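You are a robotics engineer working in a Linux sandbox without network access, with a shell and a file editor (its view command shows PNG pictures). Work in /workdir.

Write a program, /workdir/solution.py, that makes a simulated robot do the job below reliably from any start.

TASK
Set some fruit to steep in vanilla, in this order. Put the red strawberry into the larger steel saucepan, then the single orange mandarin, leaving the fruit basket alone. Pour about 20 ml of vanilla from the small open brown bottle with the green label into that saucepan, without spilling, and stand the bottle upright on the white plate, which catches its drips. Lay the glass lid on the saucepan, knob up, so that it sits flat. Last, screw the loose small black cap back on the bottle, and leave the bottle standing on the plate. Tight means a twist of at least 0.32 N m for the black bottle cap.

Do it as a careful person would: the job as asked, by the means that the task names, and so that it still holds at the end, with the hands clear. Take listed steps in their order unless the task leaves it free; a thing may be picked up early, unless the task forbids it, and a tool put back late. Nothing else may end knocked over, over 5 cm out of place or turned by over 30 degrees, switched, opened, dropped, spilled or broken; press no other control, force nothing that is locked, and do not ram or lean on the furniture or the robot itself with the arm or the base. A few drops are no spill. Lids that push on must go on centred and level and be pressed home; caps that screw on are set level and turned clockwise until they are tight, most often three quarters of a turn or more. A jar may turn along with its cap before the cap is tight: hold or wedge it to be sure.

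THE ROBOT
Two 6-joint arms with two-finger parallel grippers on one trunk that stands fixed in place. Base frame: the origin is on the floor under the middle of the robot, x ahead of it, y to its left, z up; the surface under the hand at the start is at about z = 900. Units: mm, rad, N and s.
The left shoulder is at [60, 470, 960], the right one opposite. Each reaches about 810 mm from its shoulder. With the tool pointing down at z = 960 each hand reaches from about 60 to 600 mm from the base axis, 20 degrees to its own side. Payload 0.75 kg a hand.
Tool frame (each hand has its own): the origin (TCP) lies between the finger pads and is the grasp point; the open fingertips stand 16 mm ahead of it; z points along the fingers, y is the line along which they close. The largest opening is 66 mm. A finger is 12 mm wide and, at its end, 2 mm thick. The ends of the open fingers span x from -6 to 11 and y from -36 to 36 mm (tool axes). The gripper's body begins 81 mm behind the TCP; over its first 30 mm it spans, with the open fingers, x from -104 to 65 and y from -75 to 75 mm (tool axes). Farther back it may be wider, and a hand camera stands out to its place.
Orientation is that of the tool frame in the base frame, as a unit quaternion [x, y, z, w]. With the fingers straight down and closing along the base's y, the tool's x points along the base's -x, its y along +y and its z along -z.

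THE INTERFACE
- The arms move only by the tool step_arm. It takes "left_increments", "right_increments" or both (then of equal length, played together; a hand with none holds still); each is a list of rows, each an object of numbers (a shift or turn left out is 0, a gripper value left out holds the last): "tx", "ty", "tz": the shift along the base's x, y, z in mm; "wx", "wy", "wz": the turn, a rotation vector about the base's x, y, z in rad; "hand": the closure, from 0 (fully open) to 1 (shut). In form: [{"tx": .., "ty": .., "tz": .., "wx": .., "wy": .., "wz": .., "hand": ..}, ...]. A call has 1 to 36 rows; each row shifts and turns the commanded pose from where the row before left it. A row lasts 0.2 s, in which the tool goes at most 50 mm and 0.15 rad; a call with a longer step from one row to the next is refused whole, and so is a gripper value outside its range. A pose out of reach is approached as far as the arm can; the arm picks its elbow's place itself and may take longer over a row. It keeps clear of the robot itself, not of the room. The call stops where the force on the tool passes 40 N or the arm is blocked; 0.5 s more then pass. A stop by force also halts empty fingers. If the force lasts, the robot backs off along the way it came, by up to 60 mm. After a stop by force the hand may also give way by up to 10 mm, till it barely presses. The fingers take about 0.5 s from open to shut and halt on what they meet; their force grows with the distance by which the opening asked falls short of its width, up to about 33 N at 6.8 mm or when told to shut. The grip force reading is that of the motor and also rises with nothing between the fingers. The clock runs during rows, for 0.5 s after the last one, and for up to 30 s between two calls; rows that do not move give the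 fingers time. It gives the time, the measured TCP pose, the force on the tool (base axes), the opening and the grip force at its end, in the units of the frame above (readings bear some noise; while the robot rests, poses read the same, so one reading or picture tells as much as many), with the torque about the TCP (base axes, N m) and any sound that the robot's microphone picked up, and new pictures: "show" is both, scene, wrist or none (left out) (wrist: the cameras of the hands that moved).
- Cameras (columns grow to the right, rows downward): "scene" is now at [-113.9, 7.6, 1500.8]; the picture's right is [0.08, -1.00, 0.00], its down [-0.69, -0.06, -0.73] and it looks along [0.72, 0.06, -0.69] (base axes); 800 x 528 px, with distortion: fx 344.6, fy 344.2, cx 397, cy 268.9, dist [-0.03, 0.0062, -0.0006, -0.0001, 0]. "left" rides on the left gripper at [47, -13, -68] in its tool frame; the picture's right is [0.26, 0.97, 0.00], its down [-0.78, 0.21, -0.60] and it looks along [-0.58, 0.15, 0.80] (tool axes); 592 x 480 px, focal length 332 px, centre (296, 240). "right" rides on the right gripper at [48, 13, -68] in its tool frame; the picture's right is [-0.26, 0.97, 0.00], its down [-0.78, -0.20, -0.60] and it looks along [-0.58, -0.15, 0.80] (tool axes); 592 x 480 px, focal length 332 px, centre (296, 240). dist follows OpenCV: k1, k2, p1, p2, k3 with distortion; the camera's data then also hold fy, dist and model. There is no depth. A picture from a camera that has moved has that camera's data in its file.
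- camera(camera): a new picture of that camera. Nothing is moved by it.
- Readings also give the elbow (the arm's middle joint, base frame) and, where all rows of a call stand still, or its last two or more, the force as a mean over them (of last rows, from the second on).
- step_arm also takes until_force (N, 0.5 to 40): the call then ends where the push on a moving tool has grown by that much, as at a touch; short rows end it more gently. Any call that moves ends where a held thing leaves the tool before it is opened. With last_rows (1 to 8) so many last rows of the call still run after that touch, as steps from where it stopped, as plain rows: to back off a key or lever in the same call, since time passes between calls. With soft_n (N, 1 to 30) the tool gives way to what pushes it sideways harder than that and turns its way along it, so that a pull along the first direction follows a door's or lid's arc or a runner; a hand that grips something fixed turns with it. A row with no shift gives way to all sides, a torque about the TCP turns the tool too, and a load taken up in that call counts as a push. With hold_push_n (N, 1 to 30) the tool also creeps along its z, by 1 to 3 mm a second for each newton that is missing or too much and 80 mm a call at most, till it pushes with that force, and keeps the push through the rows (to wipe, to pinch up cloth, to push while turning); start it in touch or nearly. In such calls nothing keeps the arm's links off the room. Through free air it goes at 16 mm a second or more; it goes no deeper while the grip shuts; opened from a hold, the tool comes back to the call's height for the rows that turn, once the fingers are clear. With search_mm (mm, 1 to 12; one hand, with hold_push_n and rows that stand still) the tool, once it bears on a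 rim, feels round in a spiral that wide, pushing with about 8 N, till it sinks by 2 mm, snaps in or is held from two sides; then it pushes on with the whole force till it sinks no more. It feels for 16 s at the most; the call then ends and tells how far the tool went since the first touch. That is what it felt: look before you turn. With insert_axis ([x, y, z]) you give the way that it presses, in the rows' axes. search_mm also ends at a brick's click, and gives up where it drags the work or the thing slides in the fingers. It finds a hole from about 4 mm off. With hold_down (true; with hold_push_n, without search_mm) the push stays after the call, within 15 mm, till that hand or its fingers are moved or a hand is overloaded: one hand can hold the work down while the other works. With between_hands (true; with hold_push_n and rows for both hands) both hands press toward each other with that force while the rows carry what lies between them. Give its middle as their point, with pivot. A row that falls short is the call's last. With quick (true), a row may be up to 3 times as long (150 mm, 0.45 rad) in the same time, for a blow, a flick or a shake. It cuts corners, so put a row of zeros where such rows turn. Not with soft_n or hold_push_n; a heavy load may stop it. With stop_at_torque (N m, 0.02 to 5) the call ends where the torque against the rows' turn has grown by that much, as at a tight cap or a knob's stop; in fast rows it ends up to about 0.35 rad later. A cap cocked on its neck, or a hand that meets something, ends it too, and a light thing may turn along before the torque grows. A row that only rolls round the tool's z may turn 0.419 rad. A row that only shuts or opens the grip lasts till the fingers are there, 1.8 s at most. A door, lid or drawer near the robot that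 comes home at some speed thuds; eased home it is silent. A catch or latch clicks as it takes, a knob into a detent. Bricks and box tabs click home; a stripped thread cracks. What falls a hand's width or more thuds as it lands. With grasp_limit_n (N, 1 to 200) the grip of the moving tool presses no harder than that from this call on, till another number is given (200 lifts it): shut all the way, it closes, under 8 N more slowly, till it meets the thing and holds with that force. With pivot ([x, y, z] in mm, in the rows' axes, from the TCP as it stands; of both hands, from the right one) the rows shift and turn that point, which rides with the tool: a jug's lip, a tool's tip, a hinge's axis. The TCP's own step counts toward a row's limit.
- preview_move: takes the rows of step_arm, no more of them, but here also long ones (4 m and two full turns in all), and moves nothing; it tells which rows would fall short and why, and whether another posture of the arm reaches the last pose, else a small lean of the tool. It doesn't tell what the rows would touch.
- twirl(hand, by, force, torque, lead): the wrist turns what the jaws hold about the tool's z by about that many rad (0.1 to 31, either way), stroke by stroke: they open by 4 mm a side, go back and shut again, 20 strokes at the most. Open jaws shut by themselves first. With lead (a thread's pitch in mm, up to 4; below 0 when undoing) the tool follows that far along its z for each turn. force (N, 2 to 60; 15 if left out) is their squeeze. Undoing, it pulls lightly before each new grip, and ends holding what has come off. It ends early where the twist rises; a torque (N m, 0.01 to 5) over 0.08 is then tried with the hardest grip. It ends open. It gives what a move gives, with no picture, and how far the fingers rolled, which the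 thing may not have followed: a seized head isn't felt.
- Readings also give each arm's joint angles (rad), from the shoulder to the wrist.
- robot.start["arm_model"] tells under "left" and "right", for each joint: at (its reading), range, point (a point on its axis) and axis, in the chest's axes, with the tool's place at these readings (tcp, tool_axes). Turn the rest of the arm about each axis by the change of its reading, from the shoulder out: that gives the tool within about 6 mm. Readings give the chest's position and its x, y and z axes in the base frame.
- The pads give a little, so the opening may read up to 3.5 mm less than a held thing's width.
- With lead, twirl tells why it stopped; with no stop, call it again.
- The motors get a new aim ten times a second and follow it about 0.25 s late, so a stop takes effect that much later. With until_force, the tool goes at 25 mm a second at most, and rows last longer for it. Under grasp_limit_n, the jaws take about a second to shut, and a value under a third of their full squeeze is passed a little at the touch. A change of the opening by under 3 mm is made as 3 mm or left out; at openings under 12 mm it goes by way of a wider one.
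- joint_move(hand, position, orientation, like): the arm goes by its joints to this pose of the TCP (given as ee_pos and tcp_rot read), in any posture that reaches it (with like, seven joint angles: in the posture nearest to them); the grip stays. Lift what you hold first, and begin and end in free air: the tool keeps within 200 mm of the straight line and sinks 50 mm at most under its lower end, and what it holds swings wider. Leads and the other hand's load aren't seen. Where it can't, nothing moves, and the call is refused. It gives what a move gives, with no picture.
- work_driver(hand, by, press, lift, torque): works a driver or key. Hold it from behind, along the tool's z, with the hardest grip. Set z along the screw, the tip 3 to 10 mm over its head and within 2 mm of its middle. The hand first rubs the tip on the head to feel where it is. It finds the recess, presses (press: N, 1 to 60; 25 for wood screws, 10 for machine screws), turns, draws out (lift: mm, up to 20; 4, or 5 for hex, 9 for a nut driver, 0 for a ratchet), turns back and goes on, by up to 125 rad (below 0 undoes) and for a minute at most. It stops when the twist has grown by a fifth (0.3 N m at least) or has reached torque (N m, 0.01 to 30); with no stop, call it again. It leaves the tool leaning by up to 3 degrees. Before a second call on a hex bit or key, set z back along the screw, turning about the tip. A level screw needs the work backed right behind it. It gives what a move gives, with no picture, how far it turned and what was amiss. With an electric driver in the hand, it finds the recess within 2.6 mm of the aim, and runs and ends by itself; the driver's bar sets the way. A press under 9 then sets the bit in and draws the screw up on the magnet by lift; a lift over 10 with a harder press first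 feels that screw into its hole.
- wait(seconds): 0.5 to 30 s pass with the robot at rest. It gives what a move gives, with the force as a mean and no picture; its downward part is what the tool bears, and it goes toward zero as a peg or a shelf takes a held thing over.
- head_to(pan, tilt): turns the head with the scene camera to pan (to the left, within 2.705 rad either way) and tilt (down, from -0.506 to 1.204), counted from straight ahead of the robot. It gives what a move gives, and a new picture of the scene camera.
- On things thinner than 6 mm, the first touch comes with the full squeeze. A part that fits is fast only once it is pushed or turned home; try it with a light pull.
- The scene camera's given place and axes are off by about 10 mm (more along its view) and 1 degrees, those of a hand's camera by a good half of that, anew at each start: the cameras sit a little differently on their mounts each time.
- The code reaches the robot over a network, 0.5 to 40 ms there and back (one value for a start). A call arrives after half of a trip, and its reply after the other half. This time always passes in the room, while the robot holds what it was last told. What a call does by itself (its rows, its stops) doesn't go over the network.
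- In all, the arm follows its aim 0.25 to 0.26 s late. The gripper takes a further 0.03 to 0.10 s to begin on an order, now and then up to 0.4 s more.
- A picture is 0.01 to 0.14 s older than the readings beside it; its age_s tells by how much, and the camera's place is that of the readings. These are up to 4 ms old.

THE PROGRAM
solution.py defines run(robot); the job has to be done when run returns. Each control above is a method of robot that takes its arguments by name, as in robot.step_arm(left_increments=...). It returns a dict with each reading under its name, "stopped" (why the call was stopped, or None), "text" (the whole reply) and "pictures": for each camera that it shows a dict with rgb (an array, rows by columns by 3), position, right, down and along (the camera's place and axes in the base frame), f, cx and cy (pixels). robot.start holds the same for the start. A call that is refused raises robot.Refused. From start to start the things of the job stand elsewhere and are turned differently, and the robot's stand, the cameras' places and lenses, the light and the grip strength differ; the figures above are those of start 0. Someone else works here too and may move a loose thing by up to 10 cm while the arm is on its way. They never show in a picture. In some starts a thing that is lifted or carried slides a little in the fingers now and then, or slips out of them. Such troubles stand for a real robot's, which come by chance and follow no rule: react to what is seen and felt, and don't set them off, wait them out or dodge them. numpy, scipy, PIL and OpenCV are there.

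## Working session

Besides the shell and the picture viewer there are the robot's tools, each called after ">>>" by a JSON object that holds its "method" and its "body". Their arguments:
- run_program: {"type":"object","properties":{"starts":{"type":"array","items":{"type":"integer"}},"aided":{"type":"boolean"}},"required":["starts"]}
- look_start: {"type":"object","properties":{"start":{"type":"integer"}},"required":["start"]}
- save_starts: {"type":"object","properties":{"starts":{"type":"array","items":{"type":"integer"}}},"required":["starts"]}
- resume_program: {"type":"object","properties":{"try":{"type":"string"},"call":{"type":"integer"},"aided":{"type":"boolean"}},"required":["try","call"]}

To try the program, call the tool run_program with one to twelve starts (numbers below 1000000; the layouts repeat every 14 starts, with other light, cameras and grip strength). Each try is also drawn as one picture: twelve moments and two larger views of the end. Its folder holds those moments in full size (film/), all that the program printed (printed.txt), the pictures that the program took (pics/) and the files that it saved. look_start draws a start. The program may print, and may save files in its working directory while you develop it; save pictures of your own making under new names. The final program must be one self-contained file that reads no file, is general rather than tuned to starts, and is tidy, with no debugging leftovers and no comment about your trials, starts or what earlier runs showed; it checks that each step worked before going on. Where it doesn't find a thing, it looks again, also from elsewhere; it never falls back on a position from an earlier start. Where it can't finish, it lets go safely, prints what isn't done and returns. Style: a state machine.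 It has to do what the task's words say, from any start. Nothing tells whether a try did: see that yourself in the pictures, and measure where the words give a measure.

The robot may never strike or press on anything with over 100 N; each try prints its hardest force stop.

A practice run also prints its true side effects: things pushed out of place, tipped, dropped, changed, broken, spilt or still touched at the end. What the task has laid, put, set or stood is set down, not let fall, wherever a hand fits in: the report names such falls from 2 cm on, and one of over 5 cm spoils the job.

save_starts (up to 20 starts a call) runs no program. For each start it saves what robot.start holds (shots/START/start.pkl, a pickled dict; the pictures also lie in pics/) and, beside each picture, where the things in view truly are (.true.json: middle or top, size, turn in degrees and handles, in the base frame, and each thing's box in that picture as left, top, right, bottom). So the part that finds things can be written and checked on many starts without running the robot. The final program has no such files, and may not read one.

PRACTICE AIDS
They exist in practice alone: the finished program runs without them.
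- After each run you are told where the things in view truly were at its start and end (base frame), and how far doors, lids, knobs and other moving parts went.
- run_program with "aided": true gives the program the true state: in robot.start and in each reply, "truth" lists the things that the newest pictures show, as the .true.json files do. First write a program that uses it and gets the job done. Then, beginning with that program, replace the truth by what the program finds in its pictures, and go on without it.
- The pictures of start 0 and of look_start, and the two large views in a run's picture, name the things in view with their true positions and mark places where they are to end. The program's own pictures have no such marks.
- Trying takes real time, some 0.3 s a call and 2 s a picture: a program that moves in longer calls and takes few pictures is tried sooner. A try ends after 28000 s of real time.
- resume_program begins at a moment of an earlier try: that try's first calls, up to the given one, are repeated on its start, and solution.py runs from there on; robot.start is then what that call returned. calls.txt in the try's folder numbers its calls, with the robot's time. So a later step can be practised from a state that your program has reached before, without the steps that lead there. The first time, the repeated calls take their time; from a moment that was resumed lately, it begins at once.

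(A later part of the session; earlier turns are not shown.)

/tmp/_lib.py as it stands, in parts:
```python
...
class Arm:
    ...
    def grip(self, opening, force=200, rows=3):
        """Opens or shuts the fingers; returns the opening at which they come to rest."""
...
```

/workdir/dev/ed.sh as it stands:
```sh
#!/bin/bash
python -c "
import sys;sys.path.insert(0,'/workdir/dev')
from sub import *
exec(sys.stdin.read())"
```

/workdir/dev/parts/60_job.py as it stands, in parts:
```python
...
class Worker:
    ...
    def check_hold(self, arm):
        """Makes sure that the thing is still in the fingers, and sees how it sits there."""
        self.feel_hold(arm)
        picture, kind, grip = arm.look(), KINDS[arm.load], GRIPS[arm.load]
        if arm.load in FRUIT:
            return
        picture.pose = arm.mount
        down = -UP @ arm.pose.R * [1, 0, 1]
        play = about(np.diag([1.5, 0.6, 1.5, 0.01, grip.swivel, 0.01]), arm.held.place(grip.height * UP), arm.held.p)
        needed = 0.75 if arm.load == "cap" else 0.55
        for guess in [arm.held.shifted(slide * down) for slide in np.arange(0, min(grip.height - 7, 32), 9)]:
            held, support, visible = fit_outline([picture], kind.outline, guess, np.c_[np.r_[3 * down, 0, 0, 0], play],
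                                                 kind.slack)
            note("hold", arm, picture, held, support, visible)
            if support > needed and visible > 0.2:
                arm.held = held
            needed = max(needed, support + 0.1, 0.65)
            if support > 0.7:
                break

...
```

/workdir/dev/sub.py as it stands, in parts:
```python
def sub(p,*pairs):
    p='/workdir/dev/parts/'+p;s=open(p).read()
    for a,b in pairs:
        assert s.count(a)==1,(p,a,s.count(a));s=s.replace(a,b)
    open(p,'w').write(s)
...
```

```bash
cd /workdir/dev; cat parts/55_plans.py parts/45_room.py; cat ../runs/044_start17/log.txt | cut -c1-200 | tail -40
```

```text
# ----------------------------------------------------------------------------------------------
# Plans: how to stand at a thing, how to reach into the pan, how to pour, where to look from
# ----------------------------------------------------------------------------------------------

class Grip:
    """How a thing is held: pinched at this height over its underside, this far ahead of the TCP.

    The fingers then stand at this width, and the thing may turn in them by about swivel. One with
    a rim of some radius is pinched there, by a hand that is rolled a quarter turn.
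    """

    def __init__(self, height, depth, width, force, precision, swivel, tilts, aside=3.0, rim=0.0):
        self.height, self.pinch, self.width, self.force = height, np.array([aside, 0, depth]), width, force
        self.precision, self.swivel, self.tilts, self.rim = precision, swivel, np.radians(tilts), rim

    def fits(self, opening):
        return abs(opening - self.width) < max(0.27 * self.width, 4) and opening < MAX_OPENING - 1

    def hold(self, tilt):
        """The thing's pose in the tool frame."""
        axes = tool_axes(0, tilt, np.pi / 2 if self.rim else 0)
        return Pose([-self.rim, 0, self.height] - axes @ self.pinch, axes).inverse()


GRIPS = {"strawberry": Grip(18.5, 11.5, 35, 5, 1.5, 0.0, (0, 12, 24, 36), 5.0),
         "mandarin": Grip(24, 11, 60, 5, 1.4, 0.0, (0, 12, 24, 36, 48), 5.0),
         "bottle": Grip(40, 1, 47, 200, 1.8, 0.05, (60,)),
         "lid": Grip(KNOB_HEIGHT, 5, 39, 200, 1.4, 0.02, (0, 15, 30, 40, 48, 55, 60, 65, 70)),
         "cap": Grip(8.5, 10, 26, 12, 1.1, 0.02, (0, 4, 8), 0.5),
         "pan": Grip(PAN_HEIGHT - 1, 8, 5, 20, 1.5, 0.0, (36, 43, 50, 58), rim=PAN_RIM - 2.5)}
STEADYING = Grip(61, 7, 47, 200, 1.8, 0.05, (75,)).hold(np.radians(75))
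TWISTING = Grip(8.5, 11, 26, 12, 1.1, 0.02, (0,), 0.0).hold(0)
STANDOFF, LIFT = 55.0, 22.0
PAN_IN_REACH = 655.0    # up to this far from a shoulder, the hand gets down to the pan's floor
PAN_LEEWAY = 44.0       # how far from its own place the pan may be left


def leaned_out(hand, pose, most=0.3):
    """The pose, with the hand leaning outward as far as the arm needs to reach it."""
    axis = np.cross(heading(bearing(hand, pose.p)), UP)
    for lean in np.arange(0, most + 0.01, 0.03):
        leaned = pose.turned(lean * axis, pose.p)
        if span(hand, leaned) < FULL_SPAN:
            break
    return leaned


class Stance:
    """A tool pose at a thing, with the pose drawn back from it and the one lifted over it."""

    def __init__(self, hand, place, yaw, held):
        self.hand, self.place, self.yaw, self.held, self.cost = hand, place, yaw, held, 0.0
        self.down = Pose(place, rot_z(yaw)) @ held.inverse()

    @property
    def back(self):
        return leaned_out(self.hand, self.down.shifted(-STANDOFF * self.down.R[:, 2]))

    @property
    def up(self):
        return leaned_out(self.hand, self.down.shifted(LIFT * UP))

    def at(self, place, held=None):
        return Stance(self.hand, place, self.yaw, held or self.held)


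def forearm_roll(hand, pose):
    return inverse(hand, pose, slack=1.0)[3]


def plan_stance(room, hand, name, place, held, like=0.0, onward=()):
    """The best heading from which to take or put a thing held in this way, or None.

    The forearm's roll stays near like, so that the thing keeps level on its way. The hand must
    also be able to shift the thing to the places onward.
    """
    hand_points, options, best = hand_skin(hand, MAX_OPENING), [], None
    for turn in np.linspace(-3, 3, 41):
        stance = Stance(hand, place, bearing(hand, place) + turn, held)
        strains = [strain(hand, stance.at(spot).down) for spot in (place, *onward)]
        if None not in strains:
            stance.cost = sum(strains) + 0.1 * abs(turn) + 0.4 * abs(forearm_roll(hand, stance.down) - like)
            options.append(stance)
    for stance in sorted(options, key=lambda option: option.cost):
        if best is not None and stance.cost > best.cost:
            break
        back, points = stance.back, stance.down.place(hand_points)
        strains = strain(hand, back), strain(hand, stance.up)
        swept = np.vstack([points, back.place(hand_points), forearm_skin(hand, inverse(hand, stance.down))]
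                          + [points + spot - place for spot in onward])
        space = min(room.above_ground(points[hand_points[:, 2] < -60]) + 3, room.clearance(swept, [name]))
        if None not in strains and space > 6 and room.above_ground(points) > 1:
            stance.cost += 0.3 * max(strains) + 0.08 * max(20 - space, 0)
            best = stance if best is None or stance.cost < best.cost else best
    return best


def plan_grasp(room, hand, name, like=0.0):
    """The best stance from which to take a thing where it stands, or None."""
    best = None
    for tilt in GRIPS[name].tilts:
        if best is not None and best.cost < 1.5 * tilt:
            break
        stance = plan_stance(room, hand, name, room.places[name], GRIPS[name].hold(tilt), like)
        if stance is not None:
            stance.cost += 1.5 * tilt
            best = stance if best is None or stance.cost < best.cost else best
    return best


def plan_drawing(room, home, least_gain):
    """The hand that draws the pan nearer and the place, near its home, to draw it to; or None."""
    pan, best = room.places["pan"], None
    others = Room()
    others.places = {name: place for name, place in room.places.items() if not room.in_pan(place)}
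    gain = min(flat_distance(pan, SHOULDER[hand]) for hand in HANDS) - least_gain

    def is_free(spot):
        return (flat_distance(spot, room.places["plate"]) > PAN_RIM + PLATE_RIM
                and others.clearance(spot[None] + UP) > PAN_RIM + 13)
    for hand in HANDS:
        for offset in np.mgrid[-44:45:4, -44:45:4, 0:1].reshape(3, -1).T:
            spot = home + offset
            cost = max(flat_distance(spot, SHOULDER[hand]), PAN_IN_REACH) + 0.05 * flat_distance(spot, pan)
            if (np.linalg.norm(offset) <= PAN_LEEWAY and cost < gain
                    and all(map(is_free, np.linspace(spot, pan, 4, endpoint=False)))):
                gain, best = cost, (hand, spot)
    return best


def plan_rim_pinch(room, hand, goal):
    """The steepest stance at the pan's rim that leaves the arm bent, or None."""
    stances = [plan_stance(room, hand, "pan", room.places["pan"], GRIPS["pan"].hold(tilt), onward=[goal])
               for tilt in GRIPS["pan"].tilts]
    return min(filter(None, stances), key=lambda stance: max(span(hand, stance.down), EASY_SPAN), default=None)


class Descent:
    """The tool poses that take a fruit down into the pan, and how far it still has to fall."""

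    def __init__(self, poses, fall):
        self.poses, self.fall = poses, fall


def plan_descent(room, hand, name, centre, margin=3.5):
    """The lowest place in the pan to which the hand gets a fruit whose centre it holds like this."""
    pan, radius = room.places["pan"], KINDS[name].columns[0][0]
    yaw, rim = bearing(hand, pan), pan[2] + PAN_HEIGHT
    hand_points = hand_skin(hand, min(GRIPS[name].width + 12, MAX_OPENING))
    hand_points = hand_points[hand_points[:, 2] > -130]
    spots = np.mgrid[-54:55:6, -42:43:14, 0:1].reshape(3, -1).T @ rot_z(yaw).T + at_height(pan, 0)
    spots = spots[flat_distance(spots, pan) < PAN_INSIDE - radius - 6]
    resting = pan[2] + PAN_FLOOR + GRIPS[name].height
    # The first fruit goes to one side; the second one keeps off it.
    crowding, landing = -0.2 * np.abs((spots - pan) @ heading(yaw + np.pi / 2)), resting + 3
    for other in FRUIT:
        if other != name and room.in_pan(room.places[other]):
            apart = flat_distance(spots, room.places[other]) / (radius + KINDS[other].columns[0][0] - 3)
            crowding, landing = 0.0, landing + 36 * np.sqrt(np.maximum(1 - apart**2, 0))
    tilts, lowest, options = np.radians(np.arange(0, 68, 1.5)), [], []
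    for tilt in tilts:
        offsets = (hand_points - centre) @ tool_axes(yaw, tilt).T
        gap = PAN_INSIDE - flat_distance(spots[:, None] + offsets, pan)
        needed = rim + np.sqrt(np.clip(margin**2 - np.maximum(gap, 0) ** 2, 0, None)) - offsets[:, 2]
        lowest.append(np.maximum(np.where(gap < margin, needed, 0).max(1), landing))
        options += [(cost + tilt, len(lowest) - 1, index) for index, cost in enumerate(lowest[-1] + crowding)]

    def tool(level, index, z):
        axes = tool_axes(yaw, tilts[level])
        return Pose(at_height(spots[index], z) - axes @ centre, axes)

    def way_out(level, index):
        """On its way up the hand leans and draws back as soon as it can, which eases the arm."""
        z = lowest[level][index]
        poses = [tool(level, index, z)]
        for height in np.linspace(z, max(rim + radius + 22, z + 20), 8)[1:]:
            near = [(k, j) for k in range(level, min(level + 4, len(tilts)))
                    for j in np.flatnonzero(flat_distance(spots, spots[index]) < 7) if height > lowest[k][j] + 2]
            level, index = min(near, key=lambda choice: max(span(hand, tool(*choice, height)), EASY_SPAN)
                               + 0.1 * choice[0] + 0.01 * flat_distance(spots[choice[1]], pan))
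            poses.append(tool(level, index, height))
        return poses

    for _, level, index in sorted(options):
        if span(hand, tool(level, index, lowest[level][index])) < FULL_SPAN - 2:
            poses = way_out(level, index)
            if all(span(hand, pose) < FULL_SPAN and strain(hand, pose) is not None for pose in poses):
                return Descent(poses[::-1], lowest[level][index] - resting)
    return None


def bottle_tilt(tool, held):
    return angle_between(tool.R @ held.R[:, 2], UP)


def rolled(pose, angle):
    return Pose(pose.p, pose.R @ rot_z(angle))


class Pouring:
    """The tool pose over the pan with the bottle still upright, and the way that the wrist rolls."""

    def __init__(self, upright, way, last, cost):
        self.upright, self.way, self.last, self.cost = upright, way, last, cost

    def pose(self, roll, rise=0.0):
        return rolled(self.upright, self.way * roll).shifted(rise * UP)

    def poses(self):
        return [self.pose(roll) for roll in np.linspace(0, self.last, 6)]


def plan_pouring(room, hand, held, side):
    """Where the hand stands, turned to this side, so that a roll of the wrist alone pours."""
    pan, best = room.places["pan"], None
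    points = np.vstack([hand_skin(hand, GRIPS["bottle"].width), held.place(load_skin("bottle"))])
    mouth, yaw = held.place([0, 0, BOTTLE_HEIGHT]), bearing(hand, pan)
    fruit = [place for name, place in room.places.items() if name != "pan" and room.in_pan(place)]
    rolls = np.linspace(0, 2.4, 13)
    for tilt in np.radians([62, 70, 78]):
        for way in (-1, 1):
            tips = [bottle_tilt(Pose(R=tool_axes(0, tilt, way * roll)), held) for roll in rolls]
            pouring, last = np.interp(np.radians([86, 101]), tips, rolls)
            offsets = np.vstack([points @ tool_axes(0, tilt, way * roll).T for roll in np.linspace(0, last, 6)])
            for turn in side * np.array([0.28, 0.38, 0.5, 0.7, 0.9]):
                axes = tool_axes(yaw + turn, tilt, way * pouring)
                ahead = unit(at_height(axes @ held.R[:, 2], 0))
                for short, aside in ((0, 0), (20, 0), (20, 20), (20, -20), (0, 25), (0, -25), (38, 0)):
                    lip = pan - short * heading(yaw) + aside * heading(yaw + np.pi / 2)
                    landing = lip + 15 * ahead
                    tcp = at_height(lip - axes @ mouth, 0)
                    cost = (0.02 * max(flat_distance(lip, pan), flat_distance(landing, pan))
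                            + sum(0.01 * max(45 - flat_distance(landing, place), 0) for place in fruit))
                    if best is not None and cost > best.cost:
                        continue
                    swept = tcp + offsets @ rot_z(yaw + turn).T
                    over = flat_distance(swept, pan) < PAN_RIM + 15
                    tcp[2] = pan[2] + PAN_HEIGHT + 14 - swept[over, 2].min()
                    upright = Pose(tcp, tool_axes(yaw + turn, tilt))
                    strains = strain(hand, upright), strain(hand, rolled(upright, way * last))
                    if None in strains or abs(inverse(hand, upright)[5] + way * last) > 2.9:
                        continue
                    cost += max(strains) + 0.01 * (tcp[2] + (axes @ mouth)[2] - pan[2] - PAN_HEIGHT)
                    if best is None or cost < best.cost:
                        best = Pouring(upright, way, last, cost)
    return best


def vantage(hand, target, side=0.0):
    """A pose from which the hand's camera sees a place and a good way round it."""
    yaw, distance = bearing(hand, target) + side, flat_distance(target, SHOULDER[hand])
    return leaned_out(hand, polar_pose(hand, yaw, np.clip(distance - 90, 220, 600), 1085, 0), 0.9)


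def overhead(hand, target, short=45.0, side=0.0):
    """A pose with the hand rolled over, from which its camera looks steeply down on a place."""
    radius = min(flat_distance(target, SHOULDER[hand]) - short, 690)
    pose = polar_pose(hand, bearing(hand, target) + side, radius, 1165, 0.8, 2.9 * INWARD[hand])
    return leaned_out(hand, pose, 0.6)


def unblocked(eye, points, blockers):
    return cKDTree(unit(blockers - eye)).query(unit(points - eye), distance_upper_bound=0.1)[0] > 0.07


def over_pan_wall(pan, eye, points):
    """Which points lie in the pan and are seen through its opening."""
    share = (pan[2] + PAN_HEIGHT - points[..., 2:]) / np.maximum(eye[2] - points[..., 2:], 1)
    return np.maximum(flat_distance(points, pan), flat_distance(points + share * (eye - points), pan)) < PAN_INSIDE - 3


def plan_watch(hand, pan, points, swept, blockers):
    """The pose from which the idle hand sees most of the points, clear of what the other one sweeps."""
    swept, own, best = cKDTree(swept), hand_skin(hand, MAX_OPENING), (0.0, None)
    for short in (70, 100, 130, 170, 220):
        for side in (0, -0.1, 0.1, -0.2, 0.2):
            pose = overhead(hand, pan, short, side)
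            if strain(hand, pose) is None or swept.query(pose.place(own), distance_upper_bound=60)[0].min() < 55:
                continue
            camera = pose @ NOMINAL_MOUNT[hand]
            seen = camera.local(points)
            shown = (np.all(np.abs(seen[:, :2]) < seen[:, 2:] * [0.85, 0.68], 1)
                     & ((points[:, 2] > pan[2] + PAN_HEIGHT) | over_pan_wall(pan, camera.p, points))
                     & unblocked(camera.p, points, np.vstack([blockers, pose.place(own[:2 * len(FINGER_SKIN)])])))
            merit = shown.mean() * np.cos(angle_between(camera.p - pan, UP))
            best = max(best, (merit, pose), key=lambda option: option[0])
    if best[1] is None:
        raise Trouble("there is no place from which to watch the pan")
    return best[1]


def with_thing(room, name, place):
    """The room as it would be with the thing at this place (None: gone)."""
    other = Room()
    other.places = {key: value for key, value in {**room.places, name: place}.items() if value is not None}
    return other


def plan_standing(room, hand, held, like):
    """The stance that stands the bottle on the plate where it leaves room to take the cap."""
    plate, options = room.places["plate"], []
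    spots = [spot for spot in room.free_spots("bottle") if room.on_plate(spot)]
    for spot in sorted(spots, key=lambda spot: flat_distance(spot, plate) / 4
                       - min(flat_distance(spot, room.places["cap"]), 100))[:6]:
        stance = plan_stance(room, hand, "bottle", spot, held, like)
        if stance is not None:
            grasps = [plan_grasp(with_thing(room, "bottle", spot), capper, "cap") for capper in HANDS]
            stance.cost += min([grasp.cost for grasp in grasps if grasp] + [4])
            options.append(stance)
    return min(options, key=lambda option: option.cost, default=None)


def capping_place(room, capper, tools=(Pose([0, 0, BOTTLE_HEIGHT + 29], tool_axes(0, 0)),)):
    """The bottle's pose on the plate, as near its middle and as upright as lets the capping arm
    reach these tool poses over it; and its lean, which is infinite where none will do."""
    plate = room.places["plate"] + PLATE_FLOOR * UP
    yaw = bearing(capper, plate)
    for offset, lean in [(offset, 0) for offset in (0, 13, 26, 38)] + [(38, lean) for lean in np.arange(0.03, 0.3, 0.03)]:
        spot = plate - offset * heading(yaw)
        bottle = Pose(spot).turned(lean * np.cross(UP, -heading(yaw)), spot - BOTTLE_RADIUS * heading(yaw))
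        if all(span(capper, bottle @ tool) < FULL_SPAN - 2 for tool in tools):
            return bottle, lean
    return bottle, np.inf
# ----------------------------------------------------------------------------------------------
# The shape of the hand, and the room that it has
# ----------------------------------------------------------------------------------------------

# Cross sections (z, x from, x to, y from, y to) in the tool frame; a finger's y counts from the
# half opening.
FINGER_SHAPE = ((15.5, -2, 9, 0, 3), (-14.5, -12, 15, 3, 15), (-38, -22, 19, 5, 24),
                (-50, -29, 28, 6, 29), (-62, -30, 24, 6, 29), (-76, -25, 20, 6, 29))
BODY_SHAPES = (((-77, -30, 25, -75, 75), (-103, -30, 25, -75, 75)),
               ((-108, -104, -100, -25, 25), (-125, -112, -55, -25, 25), (-140, -119, -40, -25, 25),
                (-160, -78, -35, -25, 25)),
               ((-103, -40, 20, -32, 32), (-200, -35, 35, -35, 35)))


def skin(sections, spacing):
    """Points on the sides and ends of a body given by rectangular cross sections."""
    sections = np.array(sections, float)
    levels = np.vstack([np.linspace(a, b, int((a[0] - b[0]) / spacing) + 1, endpoint=False)
                        for a, b in zip(sections, sections[1:])] + [sections[-1]])
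    points = []
    for z, x0, x1, y0, y1 in levels:
        x, y = np.meshgrid(np.linspace(x0, x1, int((x1 - x0) / spacing) + 2),
                           np.linspace(y0, y1, int((y1 - y0) / spacing) + 2))
        outside = (x == x0) | (x == x1) | (y == y0) | (y == y1) | (z == levels[0, 0])
        points.append(np.c_[x[outside], y[outside], np.full(outside.sum(), z)])
    return np.vstack(points)


COUNTER_FRONT = 275.0
FINGER_SKIN = skin(FINGER_SHAPE, 10)
BODY_SKIN = np.vstack([skin(shape, 15) for shape in BODY_SHAPES])
CAMERA_SKIN = skin(((-69, 44, 52, -13, 13), (-80, 40, 66, -13, 13), (-96, 48, 58, -13, 13)), 13)


def hand_skin(hand, opening):
    finger = FINGER_SKIN + [0, opening / 2, 0]
    return np.vstack([finger, finger * [1, -1, 1], BODY_SKIN, CAMERA_SKIN + [0, 15 * INWARD[hand], 0]])


def forearm_skin(hand, q):
    """Points on the forearm, in the base frame."""
    elbow, wrist, _ = arm_chain(hand, q)
    across = 32 * heading(q[0] + np.pi / 2)
    sides = [across - 15 * UP, -35 * UP, -across - 15 * UP, 35 * UP]
    return (np.linspace(wrist, elbow, 16)[:, None] + sides).reshape(-1, 3)


def load_skin(name):
    return np.vstack([radius * radials(FULL_CIRCLE[::5]) + z * UP
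                      for radius, top in KINDS[name].columns for z in (0, top)])


def strain(hand, pose):
    """How ill a pose suits the arm: stretched out, wrist straight or rolled far. None: out of reach."""
    q = inverse(hand, pose)
    if q is None or q[4] < 0.22:
        return None
    return (3 * max(0.75 - q[2], 0) + 0.8 * max(1.2 - q[2], 0) + 3 * max(0.5 - q[4], 0)
            + 2 * max(q[4] - 1.9, 0) + max(abs(q[3]) - 1.9, 0) + 0.5 * max(abs(q[5]) - 2.2, 0))


class Room:
    """Where the things of the job stand."""

    def __init__(self):
        self.places = {}

    def update(self, name, place):
        """Notes a thing's place. If it has moved, what lies in it or on it has gone along."""
        bears = {"pan": self.in_pan, "plate": self.on_plate}.get(name)
        if bears and name in self.places and flat_distance(place, self.places[name]) > 8:
            for other in SMALL:
                if other in self.places and bears(self.places[other]):
                    self.places[other] = self.places[other] + place - self.places[name]
        self.places[name] = place

    def in_pan(self, point):
        return "pan" in self.places and flat_distance(point, self.places["pan"]) < PAN_INSIDE

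    def on_plate(self, point):
        return "plate" in self.places and flat_distance(point, self.places["plate"]) < PLATE_WELL + 10

    def floor(self, name, point):
        """The height at which the thing would stand at this point."""
        if name == "lid" and self.in_pan(point):
            return COUNTER + LID_SEAT
        if name in SMALL and self.on_plate(point):
            return COUNTER + PLATE_FLOOR
        return COUNTER + PAN_FLOOR * (name in FRUIT and self.in_pan(point))

    def above_ground(self, points):
        """The least height of the points over the counter and the plate."""
        radius = flat_distance(points, self.places["plate"])
        plate = np.interp(radius, [PLATE_WELL, PLATE_RIM, PLATE_RIM + 3, PLATE_RIM + 8],
                          [PLATE_FLOOR, PLATE_HEIGHT, PLATE_HEIGHT, 0])
        return (points[:, 2] - COUNTER - plate).min()

    def clearance(self, points, without=()):
        """The least distance of the points from the things, each taken as upright columns."""
        columns = np.array([[*place[:2], radius, place[2] + top] for name, place in self.places.items()
                            if name not in without for radius, top in KINDS[name].columns] + [[0, 0, 0, 0]])
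        points = points[points[:, 2] < max(columns[:, 3].max() + 40, points[:, 2].min() + 1)]
        aside = flat_distance(points[:, None], columns) - columns[:, 2]
        above = points[:, 2:] - columns[:, 3]
        return np.where((aside > 0) & (above > 0), np.hypot(aside, above), np.maximum(aside, above)).min()

    def is_free(self, name, spot):
        return self.clearance(spot[None] + UP, [name]) > KINDS[name].columns[0][0] + 10

    def free_spots(self, name):
        """Places to stand a thing on: first on the plate, then on the counter beside it."""
        plate, radius = self.places["plate"], KINDS[name].columns[0][0]
        offsets = [0, (PLATE_WELL - radius - 2) / 2, PLATE_WELL - radius - 2,
                   PLATE_RIM + radius + 15, PLATE_RIM + radius + 60, PLATE_RIM + radius + 110]
        for offset in offsets:
            for angle in np.linspace(0, 2 * np.pi, 16 if offset else 1, endpoint=False):
                spot = plate + offset * heading(angle)
                spot = at_height(spot, self.floor(name, spot))
                if COUNTER_FRONT + radius + 15 < spot[0] < self.places["pan"][0] - 40 and self.is_free(name, spot):
                    yield spot
[139 230] STATE take_bottle
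[142 238]     fit bottle [ 498.1 -163.6  900. ] [ 498.2 -162.7  900. ] 0.84 1.00
[142 238]   sight bottle [ 498.2 -162.7  900. ] truth ([500.0, -159.0, 962.0], 0) [1896]
[143 238]   pour options [(np.float64(3.4), 'right', -1, np.float64(-1.0)), (np.float64(3.4), 'right', 1, np.float64(1.0)), (np.float64(11.3), 'left', -1, np.float64(-1.3)), (np.float64(11.3), 'left',
[145 244]   align bottle True [ 1.1 -1.2 -0.4] [-0.1  0.1  0. ] 0.98 0.88 ([500.0, -159.0, 962.0], 0)
[146 245]   settled right [1.  0.8 1.1] [-0.1 -0.3 -0.1] 0
[148 247]   align bottle True [-0.4  0.3  0.2] [-0.1 -0.   0. ] 0.97 1.00 ([500.0, -159.0, 962.0], 0)
[149 248]   settled right [-0.3 -0.7 -0.8] [-0.1  0.1 -0. ] 1
[150 249]   took bottle right w46.9 tilt 60 [-0.5 -0.7 -0.1] [ 0.2  0.1 -0.1]
[152 251] 1 [ 501.1 -163.   979.4] w 46.0 ([498.0, -158.0, 964.0], 1)
[153 251]   hold bottle w46.0 [ 5.3 -1.1 -1.9] [ 0.2  6.4 -0.5] 0.28 0.80 True ([498.0, -158.0, 964.0], 1)
[153 251]   hold bottle w46.0 [11.4 -1.1  1.3] [ 0.2  2.3 -0.9] 0.44 0.62 True ([498.0, -158.0, 964.0], 1)
[153 251]   hold bottle w46.0 [11.   0.1 13.6] [ 0.1 -6.6 -0.2] 0.39 0.54 True ([498.0, -158.0, 964.0], 1)
[153 251]   hold bottle w46.0 [32.8 -1.4 13.5] [ 0.1  0.5 -1.2] 0.85 0.48 True ([498.0, -158.0, 964.0], 1)
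[155 253] 2 [ 499.  -162.2 1019. ] w 46.0 ([496.0, -158.0, 1004.0], 2)
[156 253]   hold bottle w46.0 [ 0.4  0.1 -0.5] [-0.   0.3  0. ] 0.87 0.49 True ([496.0, -158.0, 1004.0], 2)
[158 255] 3 [ 500.7 -160.5 1062.6] w 46.0 ([498.0, -156.0, 1046.0], 1)
[159 255]   hold bottle w46.0 [ 0.  -0.2  0. ] [ 0.1  0.1 -0.1] 0.77 0.49 False ([498.0, -156.0, 1046.0], 1)
[161 256] 4 [ 500.2 -163.5 1105.5] w 46.0 ([497.0, -159.0, 1088.0], 2)
[162 256]   hold bottle w46.0 [-0.3 -0.1  0.3] [ 0.  -0.3 -0. ] 0.81 0.49 False ([497.0, -159.0, 1088.0], 2)
[162 256] END
```

```bash
cd /workdir/dev; ./ed.sh <<'E'
sub('60_job.py',("np.arange(0, min(grip.height - 7, 32), 9)","np.arange(0, min(grip.height - 3, 40), 9)"))
E
cat e26.py; cat exp.sh; cat an.sh; ./exp.sh e26.py
```

```text
def body(job,spy):
    states(job)
#!/bin/bash
cd /workdir/dev; cat parts/[1-6]*.py devkit.py $1 > ../solution.py
#!/bin/bash
# an.sh RUN : anomalies
for d in /workdir/runs/$1*; do echo "== $(basename $d)"; grep -E 'TROUBLE|TRUTH moved|descended|glance|STOP' $d/log.txt | grep -v 'passed its limit\|torque' | sed 's/tcp.*//' | cut -c1-${2:-130}; done
```

>>> {"method": "run_program", "body": {"starts": [17,27,30,32], "aided": true}}

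```text
start 17: the program ran to its end; ended at 544 s after 364 calls; force stops 7, the hardest at 40 N; side effects: none; picture: runs/045_start17/film.png
truly, at the start (base frame, mm): strawberry middle [320.0, -243.0, 922.0], turned -131.0 degrees; saucepan middle [693.0, 30.0, 949.0], turned 0.0 degrees; mandarin middle [566.0, 181.0, 923.0], turned 89.0 degrees; vanilla extract bottle middle [500.0, -159.0, 962.0], turned 170.0 degrees; side plate middle [395.0, -10.0, 910.0], turned -90.0 degrees; saucepan lid middle [371.0, 237.0, 929.0], turned 81.0 degrees; silicone spatula middle [430.0, 500.0, 906.0], turned -90.0 degrees; black bottle cap middle [395.0, -62.0, 914.0], turned -90.0 degrees
truly, at the end (base frame, mm): strawberry middle [618.0, 46.0, 921.0], turned -45.0 degrees; saucepan middle [658.0, 35.0, 949.0], turned -5.0 degrees; mandarin middle [596.0, 91.0, 934.0], turned 168.0 degrees; vanilla extract bottle middle [392.0, -10.0, 968.0], turned 157.0 degrees; side plate middle [395.0, -10.0, 910.0], turned -90.0 degrees; saucepan lid middle [576.0, 40.0, 1016.0], turned 166.0 degrees; silicone spatula middle [430.0, 500.0, 906.0], turned -90.0 degrees; ramekin middle [650.0, -410.0, 923.0], turned -90.0 degrees; hob power key middle [644.0, 505.0, 903.0], slid to -0.0 (shut 0.0, open 2.0); hob plus key middle [644.0, 542.0, 903.0], slid to -0.0 (shut 0.0, open 2.0); hob minus key middle [644.0, 570.0, 903.0], slid to -0.0 (shut 0.0, open 2.0); back right ring key middle [644.0, 607.0, 903.0], slid to -0.0 (shut 0.0, open 2.0); top baking drawer middle [495.0, 365.0, 756.0], slid to 0.0 (shut 0.0, open 380.0); front right ring key middle [644.0, 633.0, 903.0], slid to -0.0 (shut 0.0, open 2.0); black bottle cap middle [392.0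, -10.0, 1025.0], turned -84.0 degrees; whisk middle [730.0, -290.0, 927.0], turned 3.0 degrees
truly, parts that move: hob power key slides from 0 (shut) to 2 (open) mm: -0 at the start, -0 to -0 on the way, -0 at the end; hob plus key slides from 0 (shut) to 2 (open) mm: -0 at the start, -0 to -0 on the way, -0 at the end; hob minus key slides from 0 (shut) to 2 (open) mm: -0 at the start, -0 to -0 on the way, -0 at the end; back right ring key slides from 0 (shut) to 2 (open) mm: -0 at the start, -0 to -0 on the way, -0 at the end; top baking drawer slides from 0 (shut) to 380 (open) mm: 0 at the start, 0 to 0 on the way, 0 at the end; front right ring key slides from 0 (shut) to 2 (open) mm: -0 at the start, -0 to -0 on the way, -0 at the end; dial turns from 0 (shut) to 355 (open) degrees: 0 at the start, 0 to 0 on the way, 0 at the end; back left ring key slides from 0 (shut) to 2 (open) mm: -0 at the start, -0 to -0 on the way, -0 at the end
Done, with about 21 ml poured.
sim 544 s, real 1092 s

start 27: the program ran to its end; ended at 513 s after 346 calls; force stops 0; side effects: none; picture: runs/045_start27/film.png
truly, at the start (base frame, mm): strawberry middle [369.0, -250.0, 922.0], turned 127.0 degrees; saucepan middle [693.0, 80.0, 949.0], turned 0.0 degrees; mandarin middle [569.0, 277.0, 923.0], turned 92.0 degrees; vanilla extract bottle middle [414.0, -123.0, 962.0], turned 6.0 degrees; side plate middle [393.0, 65.0, 910.0], turned -175.0 degrees; saucepan lid middle [414.0, 305.0, 929.0], turned -179.0 degrees; silicone spatula middle [430.0, 550.0, 906.0], turned -90.0 degrees; hob power key middle [644.0, 555.0, 903.0], slid to -0.0 (shut 0.0, open 2.0); ramekin middle [650.0, -360.0, 923.0], turned -90.0 degrees; hob plus key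 middle [644.0, 592.0, 903.0], slid to -0.0 (shut 0.0, open 2.0)
truly, at the end (base frame, mm): strawberry middle [659.0, 88.0, 921.0], turned 149.0 degrees; saucepan middle [679.0, 88.0, 949.0], turned -2.0 degrees; mandarin middle [627.0, 124.0, 928.0], turned -170.0 degrees; vanilla extract bottle middle [392.0, 64.0, 968.0], turned 53.0 degrees; side plate middle [393.0, 65.0, 910.0], turned -175.0 degrees; saucepan lid middle [597.0, 92.0, 1016.0], turned 154.0 degrees; silicone spatula middle [430.0, 550.0, 906.0], turned -90.0 degrees; black bottle cap middle [392.0, 64.0, 1025.0], turned -78.0 degrees; ramekin middle [650.0, -360.0, 923.0], turned -90.0 degrees; top baking drawer middle [495.0, 415.0, 756.0], slid to 0.0 (shut 0.0, open 380.0); measuring cup middle [704.0, 303.0, 928.0], turned -125.0 degrees
truly, parts that move: hob power key slides from 0 (shut) to 2 (open) mm: -0 at the start, -0 to -0 on the way, -0 at the end; hob plus key slides from 0 (shut) to 2 (open) mm: -0 at the start, -0 to -0 on the way, -0 at the end; top baking drawer slides from 0 (shut) to 380 (open) mm: 0 at the start, 0 to 0 on the way, 0 at the end; dial turns from 0 (shut) to 355 (open) degrees: 0 at the start, 0 to 0 on the way, 0 at the end; back right ring key slides from 0 (shut) to 2 (open) mm: -0 at the start, -0 to -0 on the way, -0 at the end; second baking drawer slides from 0 (shut) to 380 (open) mm: 0 at the start, 0 to 0 on the way, 0 at the end; hob minus key slides from 0 (shut) to 2 (open) mm: -0 at the start, -0 to -0 on the way, -0 at the end
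Done, with about 20 ml poured.
sim 513 s, real 906 s

start 30: the program ran to its end; ended at 502 s after 356 calls; force stops 0; side effects: strawberry does not stay where it was left; mandarin does not stay where it was left; picture: runs/045_start30/film.png
truly, at the start (base frame, mm): strawberry middle [374.0, 39.0, 922.0], turned -143.0 degrees; saucepan middle [693.0, 230.0, 949.0], turned 0.0 degrees; mandarin middle [556.0, 432.0, 923.0], turned -91.0 degrees; vanilla extract bottle middle [485.0, -83.0, 962.0], turned 14.0 degrees; side plate middle [395.0, 190.0, 910.0], turned -90.0 degrees; saucepan lid middle [420.0, 400.0, 929.0], turned -90.0 degrees; black bottle cap middle [395.0, 138.0, 914.0], turned -90.0 degrees; tea towel middle [520.0, -728.0, 903.0], its own corners [[345.0, -626.0, 901.0], [348.0, -631.0, 903.0], [354.0, -629.0, 904.0], [359.0, -629.0, 906.0]], 26% lying open
truly, at the end (base frame, mm): strawberry middle [664.0, 222.0, 922.0], turned -72.0 degrees; saucepan middle [693.0, 230.0, 949.0], turned 0.0 degrees; mandarin middle [607.0, 180.0, 934.0], turned -161.0 degrees; vanilla extract bottle middle [397.0, 192.0, 968.0], turned 27.0 degrees; side plate middle [395.0, 190.0, 910.0], turned -90.0 degrees; saucepan lid middle [610.0, 229.0, 1015.0], turned -102.0 degrees; black bottle cap middle [397.0, 192.0, 1025.0], turned -41.0 degrees; silicone spatula middle [430.0, 700.0, 906.0], turned -90.0 degrees; tea towel middle [520.0, -728.0, 903.0], its own corners [[345.0, -626.0, 901.0], [348.0, -631.0, 903.0], [354.0, -629.0, 904.0], [359.0, -629.0, 906.0]], 26% lying open; ramekin middle [650.0, -210.0, 923.0], turned -90.0 degrees; measuring cup middle [704.0, 453.0, 928.0], turned -125.0 degrees; top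 baking drawer middle [495.0, 565.0, 756.0], slid to 0.0 (shut 0.0, open 380.0)
truly, parts that move: dial turns from 0 (shut) to 355 (open) degrees: 0 at the start, 0 to 0 on the way, 0 at the end; top baking drawer slides from 0 (shut) to 380 (open) mm: 0 at the start, 0 to 0 on the way, 0 at the end; back right ring key slides from 0 (shut) to 2 (open) mm: -0 at the start, -0 to -0 on the way, -0 at the end; second baking drawer slides from 0 (shut) to 380 (open) mm: 0 at the start, 0 to 0 on the way, 0 at the end; hob power key slides from 0 (shut) to 2 (open) mm: -0 at the start, -0 to -0 on the way, -0 at the end
take_bottle: the left arm was stopped: stopped in row 9 (left hand): the held thing left the tool; the commanded pose is now the measured one
Done, with about 21 ml poured.
sim 502 s, real 2097 s

start 32: the program ran to its end; ended at 1060 s after 607 calls; force stops 1, the hardest at 40 N; side effects: none; picture: runs/045_start32/film.png
truly, at the start (base frame, mm): strawberry middle [427.0, -158.0, 922.0], turned -178.0 degrees; saucepan middle [693.0, 30.0, 949.0], turned 0.0 degrees; mandarin middle [580.0, 200.0, 923.0], turned -90.0 degrees; vanilla extract bottle middle [509.0, -198.0, 962.0], turned -155.0 degrees; side plate middle [395.0, -10.0, 910.0], turned -90.0 degrees; saucepan lid middle [441.0, 251.0, 929.0], turned 87.0 degrees; silicone spatula middle [430.0, 500.0, 906.0], turned -90.0 degrees; ramekin middle [650.0, -410.0, 923.0], turned -90.0 degrees; hob power key middle [644.0, 505.0, 903.0], slid to -0.0 (shut 0.0, open 2.0); hob plus key middle [644.0, 542.0, 903.0], slid to -0.0 (shut 0.0, open 2.0); hob minus key middle [644.0, 570.0, 903.0], slid to -0.0 (shut 0.0, open 2.0)
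truly, at the end (base frame, mm): strawberry middle [620.0, 82.0, 920.0], turned -165.0 degrees; saucepan middle [658.0, 46.0, 949.0], turned -3.0 degrees; mandarin middle [601.0, 13.0, 928.0], turned -47.0 degrees; vanilla extract bottle middle [392.0, -9.0, 968.0], turned -135.0 degrees; side plate middle [393.0, -10.0, 910.0], turned -91.0 degrees; saucepan lid middle [576.0, 52.0, 1016.0], turned 171.0 degrees; silicone spatula middle [430.0, 500.0, 906.0], turned -90.0 degrees; ramekin middle [650.0, -410.0, 923.0], turned -90.0 degrees; hob power key middle [644.0, 505.0, 903.0], slid to -0.0 (shut 0.0, open 2.0); hob plus key middle [644.0, 542.0, 903.0], slid to -0.0 (shut 0.0, open 2.0); hob minus key middle [644.0, 570.0, 903.0], slid to -0.0 (shut 0.0, open 2.0); back right ring key middle [644.0, 607.0, 903.0], slid to -0.0 (shut 0.0, open 2.0); black bottle cap middle [392.0, -9.0, 1025.0], turned -111.0 degrees; whisk middle [730.0, -290.0, 927.0], turned 3.0 degrees; top baking drawer middle [495.0, 365.0, 756.0], slid to 0.0 (shut 0.0, open 380.0); front right ring key middle [644.0, 633.0, 903.0], slid to -0.0 (shut 0.0, open 2.0)
truly, parts that move: hob power key slides from 0 (shut) to 2 (open) mm: -0 at the start, -0 to -0 on the way, -0 at the end; hob plus key slides from 0 (shut) to 2 (open) mm: -0 at the start, -0 to -0 on the way, -0 at the end; hob minus key slides from 0 (shut) to 2 (open) mm: -0 at the start, -0 to -0 on the way, -0 at the end; back right ring key slides from 0 (shut) to 2 (open) mm: -0 at the start, -0 to -0 on the way, -0 at the end; top baking drawer slides from 0 (shut) to 380 (open) mm: 0 at the start, 0 to 0 on the way, 0 at the end; front right ring key slides from 0 (shut) to 2 (open) mm: -0 at the start, -0 to -0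 on the way, -0 at the end; dial turns from 0 (shut) to 355 (open) degrees: 0 at the start, 0 to 0 on the way, 0 at the end; second baking drawer slides from 0 (shut) to 380 (open) mm: 0 at the start, 0 to 0 on the way, 0 at the end
take_lid: the lid is not where it was
tighten_cap: the bottle's neck is bare
take_cap: the cap is nowhere to be seen
take_cap: the cap is nowhere to be seen
take_cap: the cap is nowhere to be seen
take_cap: the cap is nowhere to be seen
take_cap: the cap is nowhere to be seen
take_cap: the cap is nowhere to be seen
Not done: screw the cap on; leave the bottle on the plate.
sim 1060 s, real 1583 s
```

```bash
cd /workdir/dev; ./an.sh 045 170; grep -n "STATE" ../runs/045_start32/log.txt | tail -22
```

```text
== 045_start17
[56 95] TRUTH moved saucepan [693.0, 30.0, 949.0] [693.0, 26.0, 949.0] 0 
[57 97] TRUTH moved saucepan [693.0, 26.0, 949.0] [659.0, 35.0, 949.0] 0 
[102 162]   descended fall 20 [0.1 0.6 0.2] [0.2 0.2 0.2]
[103 164] TRUTH moved strawberry [612.0, 28.0, 945.0] [618.0, 23.0, 927.0] 0 
[132 212]   descended fall 27 [0.9 0.1 0.2] [ 0.4 -0.  -0.3]
[133 214] TRUTH moved mandarin [573.0, 44.0, 957.0] [575.0, 42.0, 928.0] 0 
[328 486] TRUTH moved black bottle cap [364.0, -48.0, 1027.0] [364.0, -49.0, 1030.0] 1 
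[335 498] TRUTH moved black bottle cap [365.0, -47.0, 1028.0] [365.0, -48.0, 1033.0] 2 
[337 499] TRUTH moved black bottle cap [365.0, -48.0, 1033.0] [365.0, -47.0, 1030.0] 1 
[346 510] TRUTH moved black bottle cap [365.0, -48.0, 1031.0] [365.0, -47.0, 1028.0] 1 
[355 524] TRUTH moved black bottle cap [365.0, -47.0, 1028.0] [395.0, -12.0, 1031.0] 1 
[356 525] TRUTH moved black bottle cap [395.0, -12.0, 1031.0] [394.0, -10.0, 1027.0] 2 
== 045_start27
[54 95] TRUTH moved saucepan [695.0, 78.0, 949.0] [679.0, 88.0, 949.0] 0 
[103 165]   descended fall 6 [ 1.4 -1.5  2.2] [-0.1 -0.   0.4]
[104 167] TRUTH moved strawberry [632.0, 66.0, 930.0] [640.0, 60.0, 927.0] 0 
[127 204]   descended fall 17 [0.5 0.1 1.2] [0.3 0.6 0.1]
[128 206] TRUTH moved mandarin [602.0, 86.0, 943.0] [608.0, 81.0, 928.0] 0 
[321 464] TRUTH moved black bottle cap [382.0, 77.0, 1029.0] [382.0, 76.0, 1026.0] 1 
[338 494] TRUTH moved black bottle cap [383.0, 77.0, 1025.0] [395.0, 64.0, 1025.0] 2 
== 045_start30
[61 104]   descended fall 3 [-0.5 -0.3  1.9] [ 0.   0.4 -0.1]
[84 142]   descended fall 4 [ 1.8 -0.5 -1.6] [ 0.3  0.3 -0.2]
[85 144] TRUTH moved mandarin [647.0, 214.0, 932.0] [654.0, 210.0, 928.0] 0 
[101 178] STOP stopped in row 9 (left hand): the held thing left the tool; the commanded pose is now the measu spans [502, 555]
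[101 178] TROUBLE take_bottle the left arm was stopped: stopped in row 9 (left hand): the held thing left the tool; the commanded pose is now the measured one
[348 485] TRUTH moved black bottle cap [395.0, 190.0, 1039.0] [396.0, 191.0, 1027.0] 1 
== 045_start32
[53 92] TRUTH moved saucepan [693.0, 30.0, 949.0] [695.0, 27.0, 949.0] 0 
[54 94] TRUTH moved saucepan [695.0, 27.0, 949.0] [658.0, 46.0, 949.0] 0 
[99 160]   descended fall 15 [ 1.2 -0.2  2.2] [ 0.4  0.2 -0. ]
[100 161] TRUTH moved strawberry [602.0, 47.0, 938.0] [607.0, 43.0, 927.0] 0 
[121 196]   descended fall 28 [ 0.9 -0.9  1.6] [0.2 0.  0.1]
[122 197] TRUTH moved mandarin [566.0, 56.0, 949.0] [568.0, 51.0, 928.0] 0 
[240 328] TRUTH moved saucepan lid [441.0, 251.0, 929.0] [378.0, 236.0, 929.0] 0 
[241 328] TROUBLE take_lid the lid is not where it was
[368 504] TRUTH moved black bottle cap [364.0, -48.0, 1028.0] [364.0, -50.0, 1031.0] 4 
[369 508] TRUTH moved black bottle cap [364.0, -50.0, 1031.0] [364.0, -48.0, 1028.0] 3 
[383 528] TROUBLE tighten_cap the bottle's neck is bare
[388 539] TRUTH moved black bottle cap [361.0, -47.0, 1026.0] [391.0, -10.0, 1031.0] 1 
[389 541] TRUTH moved black bottle cap [391.0, -10.0, 1031.0] [391.0, -7.0, 1025.0] 1 
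[425 624] TROUBLE take_cap the cap is nowhere to be seen
[461 708] TROUBLE take_cap the cap is nowhere to be seen
[497 795] TROUBLE take_cap the cap is nowhere to be seen
[533 880] TROUBLE take_cap the cap is nowhere to be seen
[569 965] TROUBLE take_cap the cap is nowhere to be seen
[605 1051] TROUBLE take_cap the cap is nowhere to be seen
138:[139 229] STATE pour
175:[223 296] STATE stand_bottle
184:[235 317] STATE take_lid
190:[241 328] STATE recover
191:[244 334] STATE take_lid
202:[258 354] STATE lay_lid
211:[275 379] STATE take_cap
224:[288 408] STATE hold_bottle
235:[302 431] STATE seat_cap
243:[321 458] STATE tighten_cap
272:[383 528] STATE recover
277:[391 544] STATE take_cap
334:[425 624] STATE recover
335:[427 629] STATE take_cap
397:[461 708] STATE recover
398:[463 714] STATE take_cap
455:[497 795] STATE recover
456:[499 800] STATE take_cap
513:[533 880] STATE recover
514:[535 885] STATE take_cap
571:[569 965] STATE recover
572:[571 970] STATE take_cap
```

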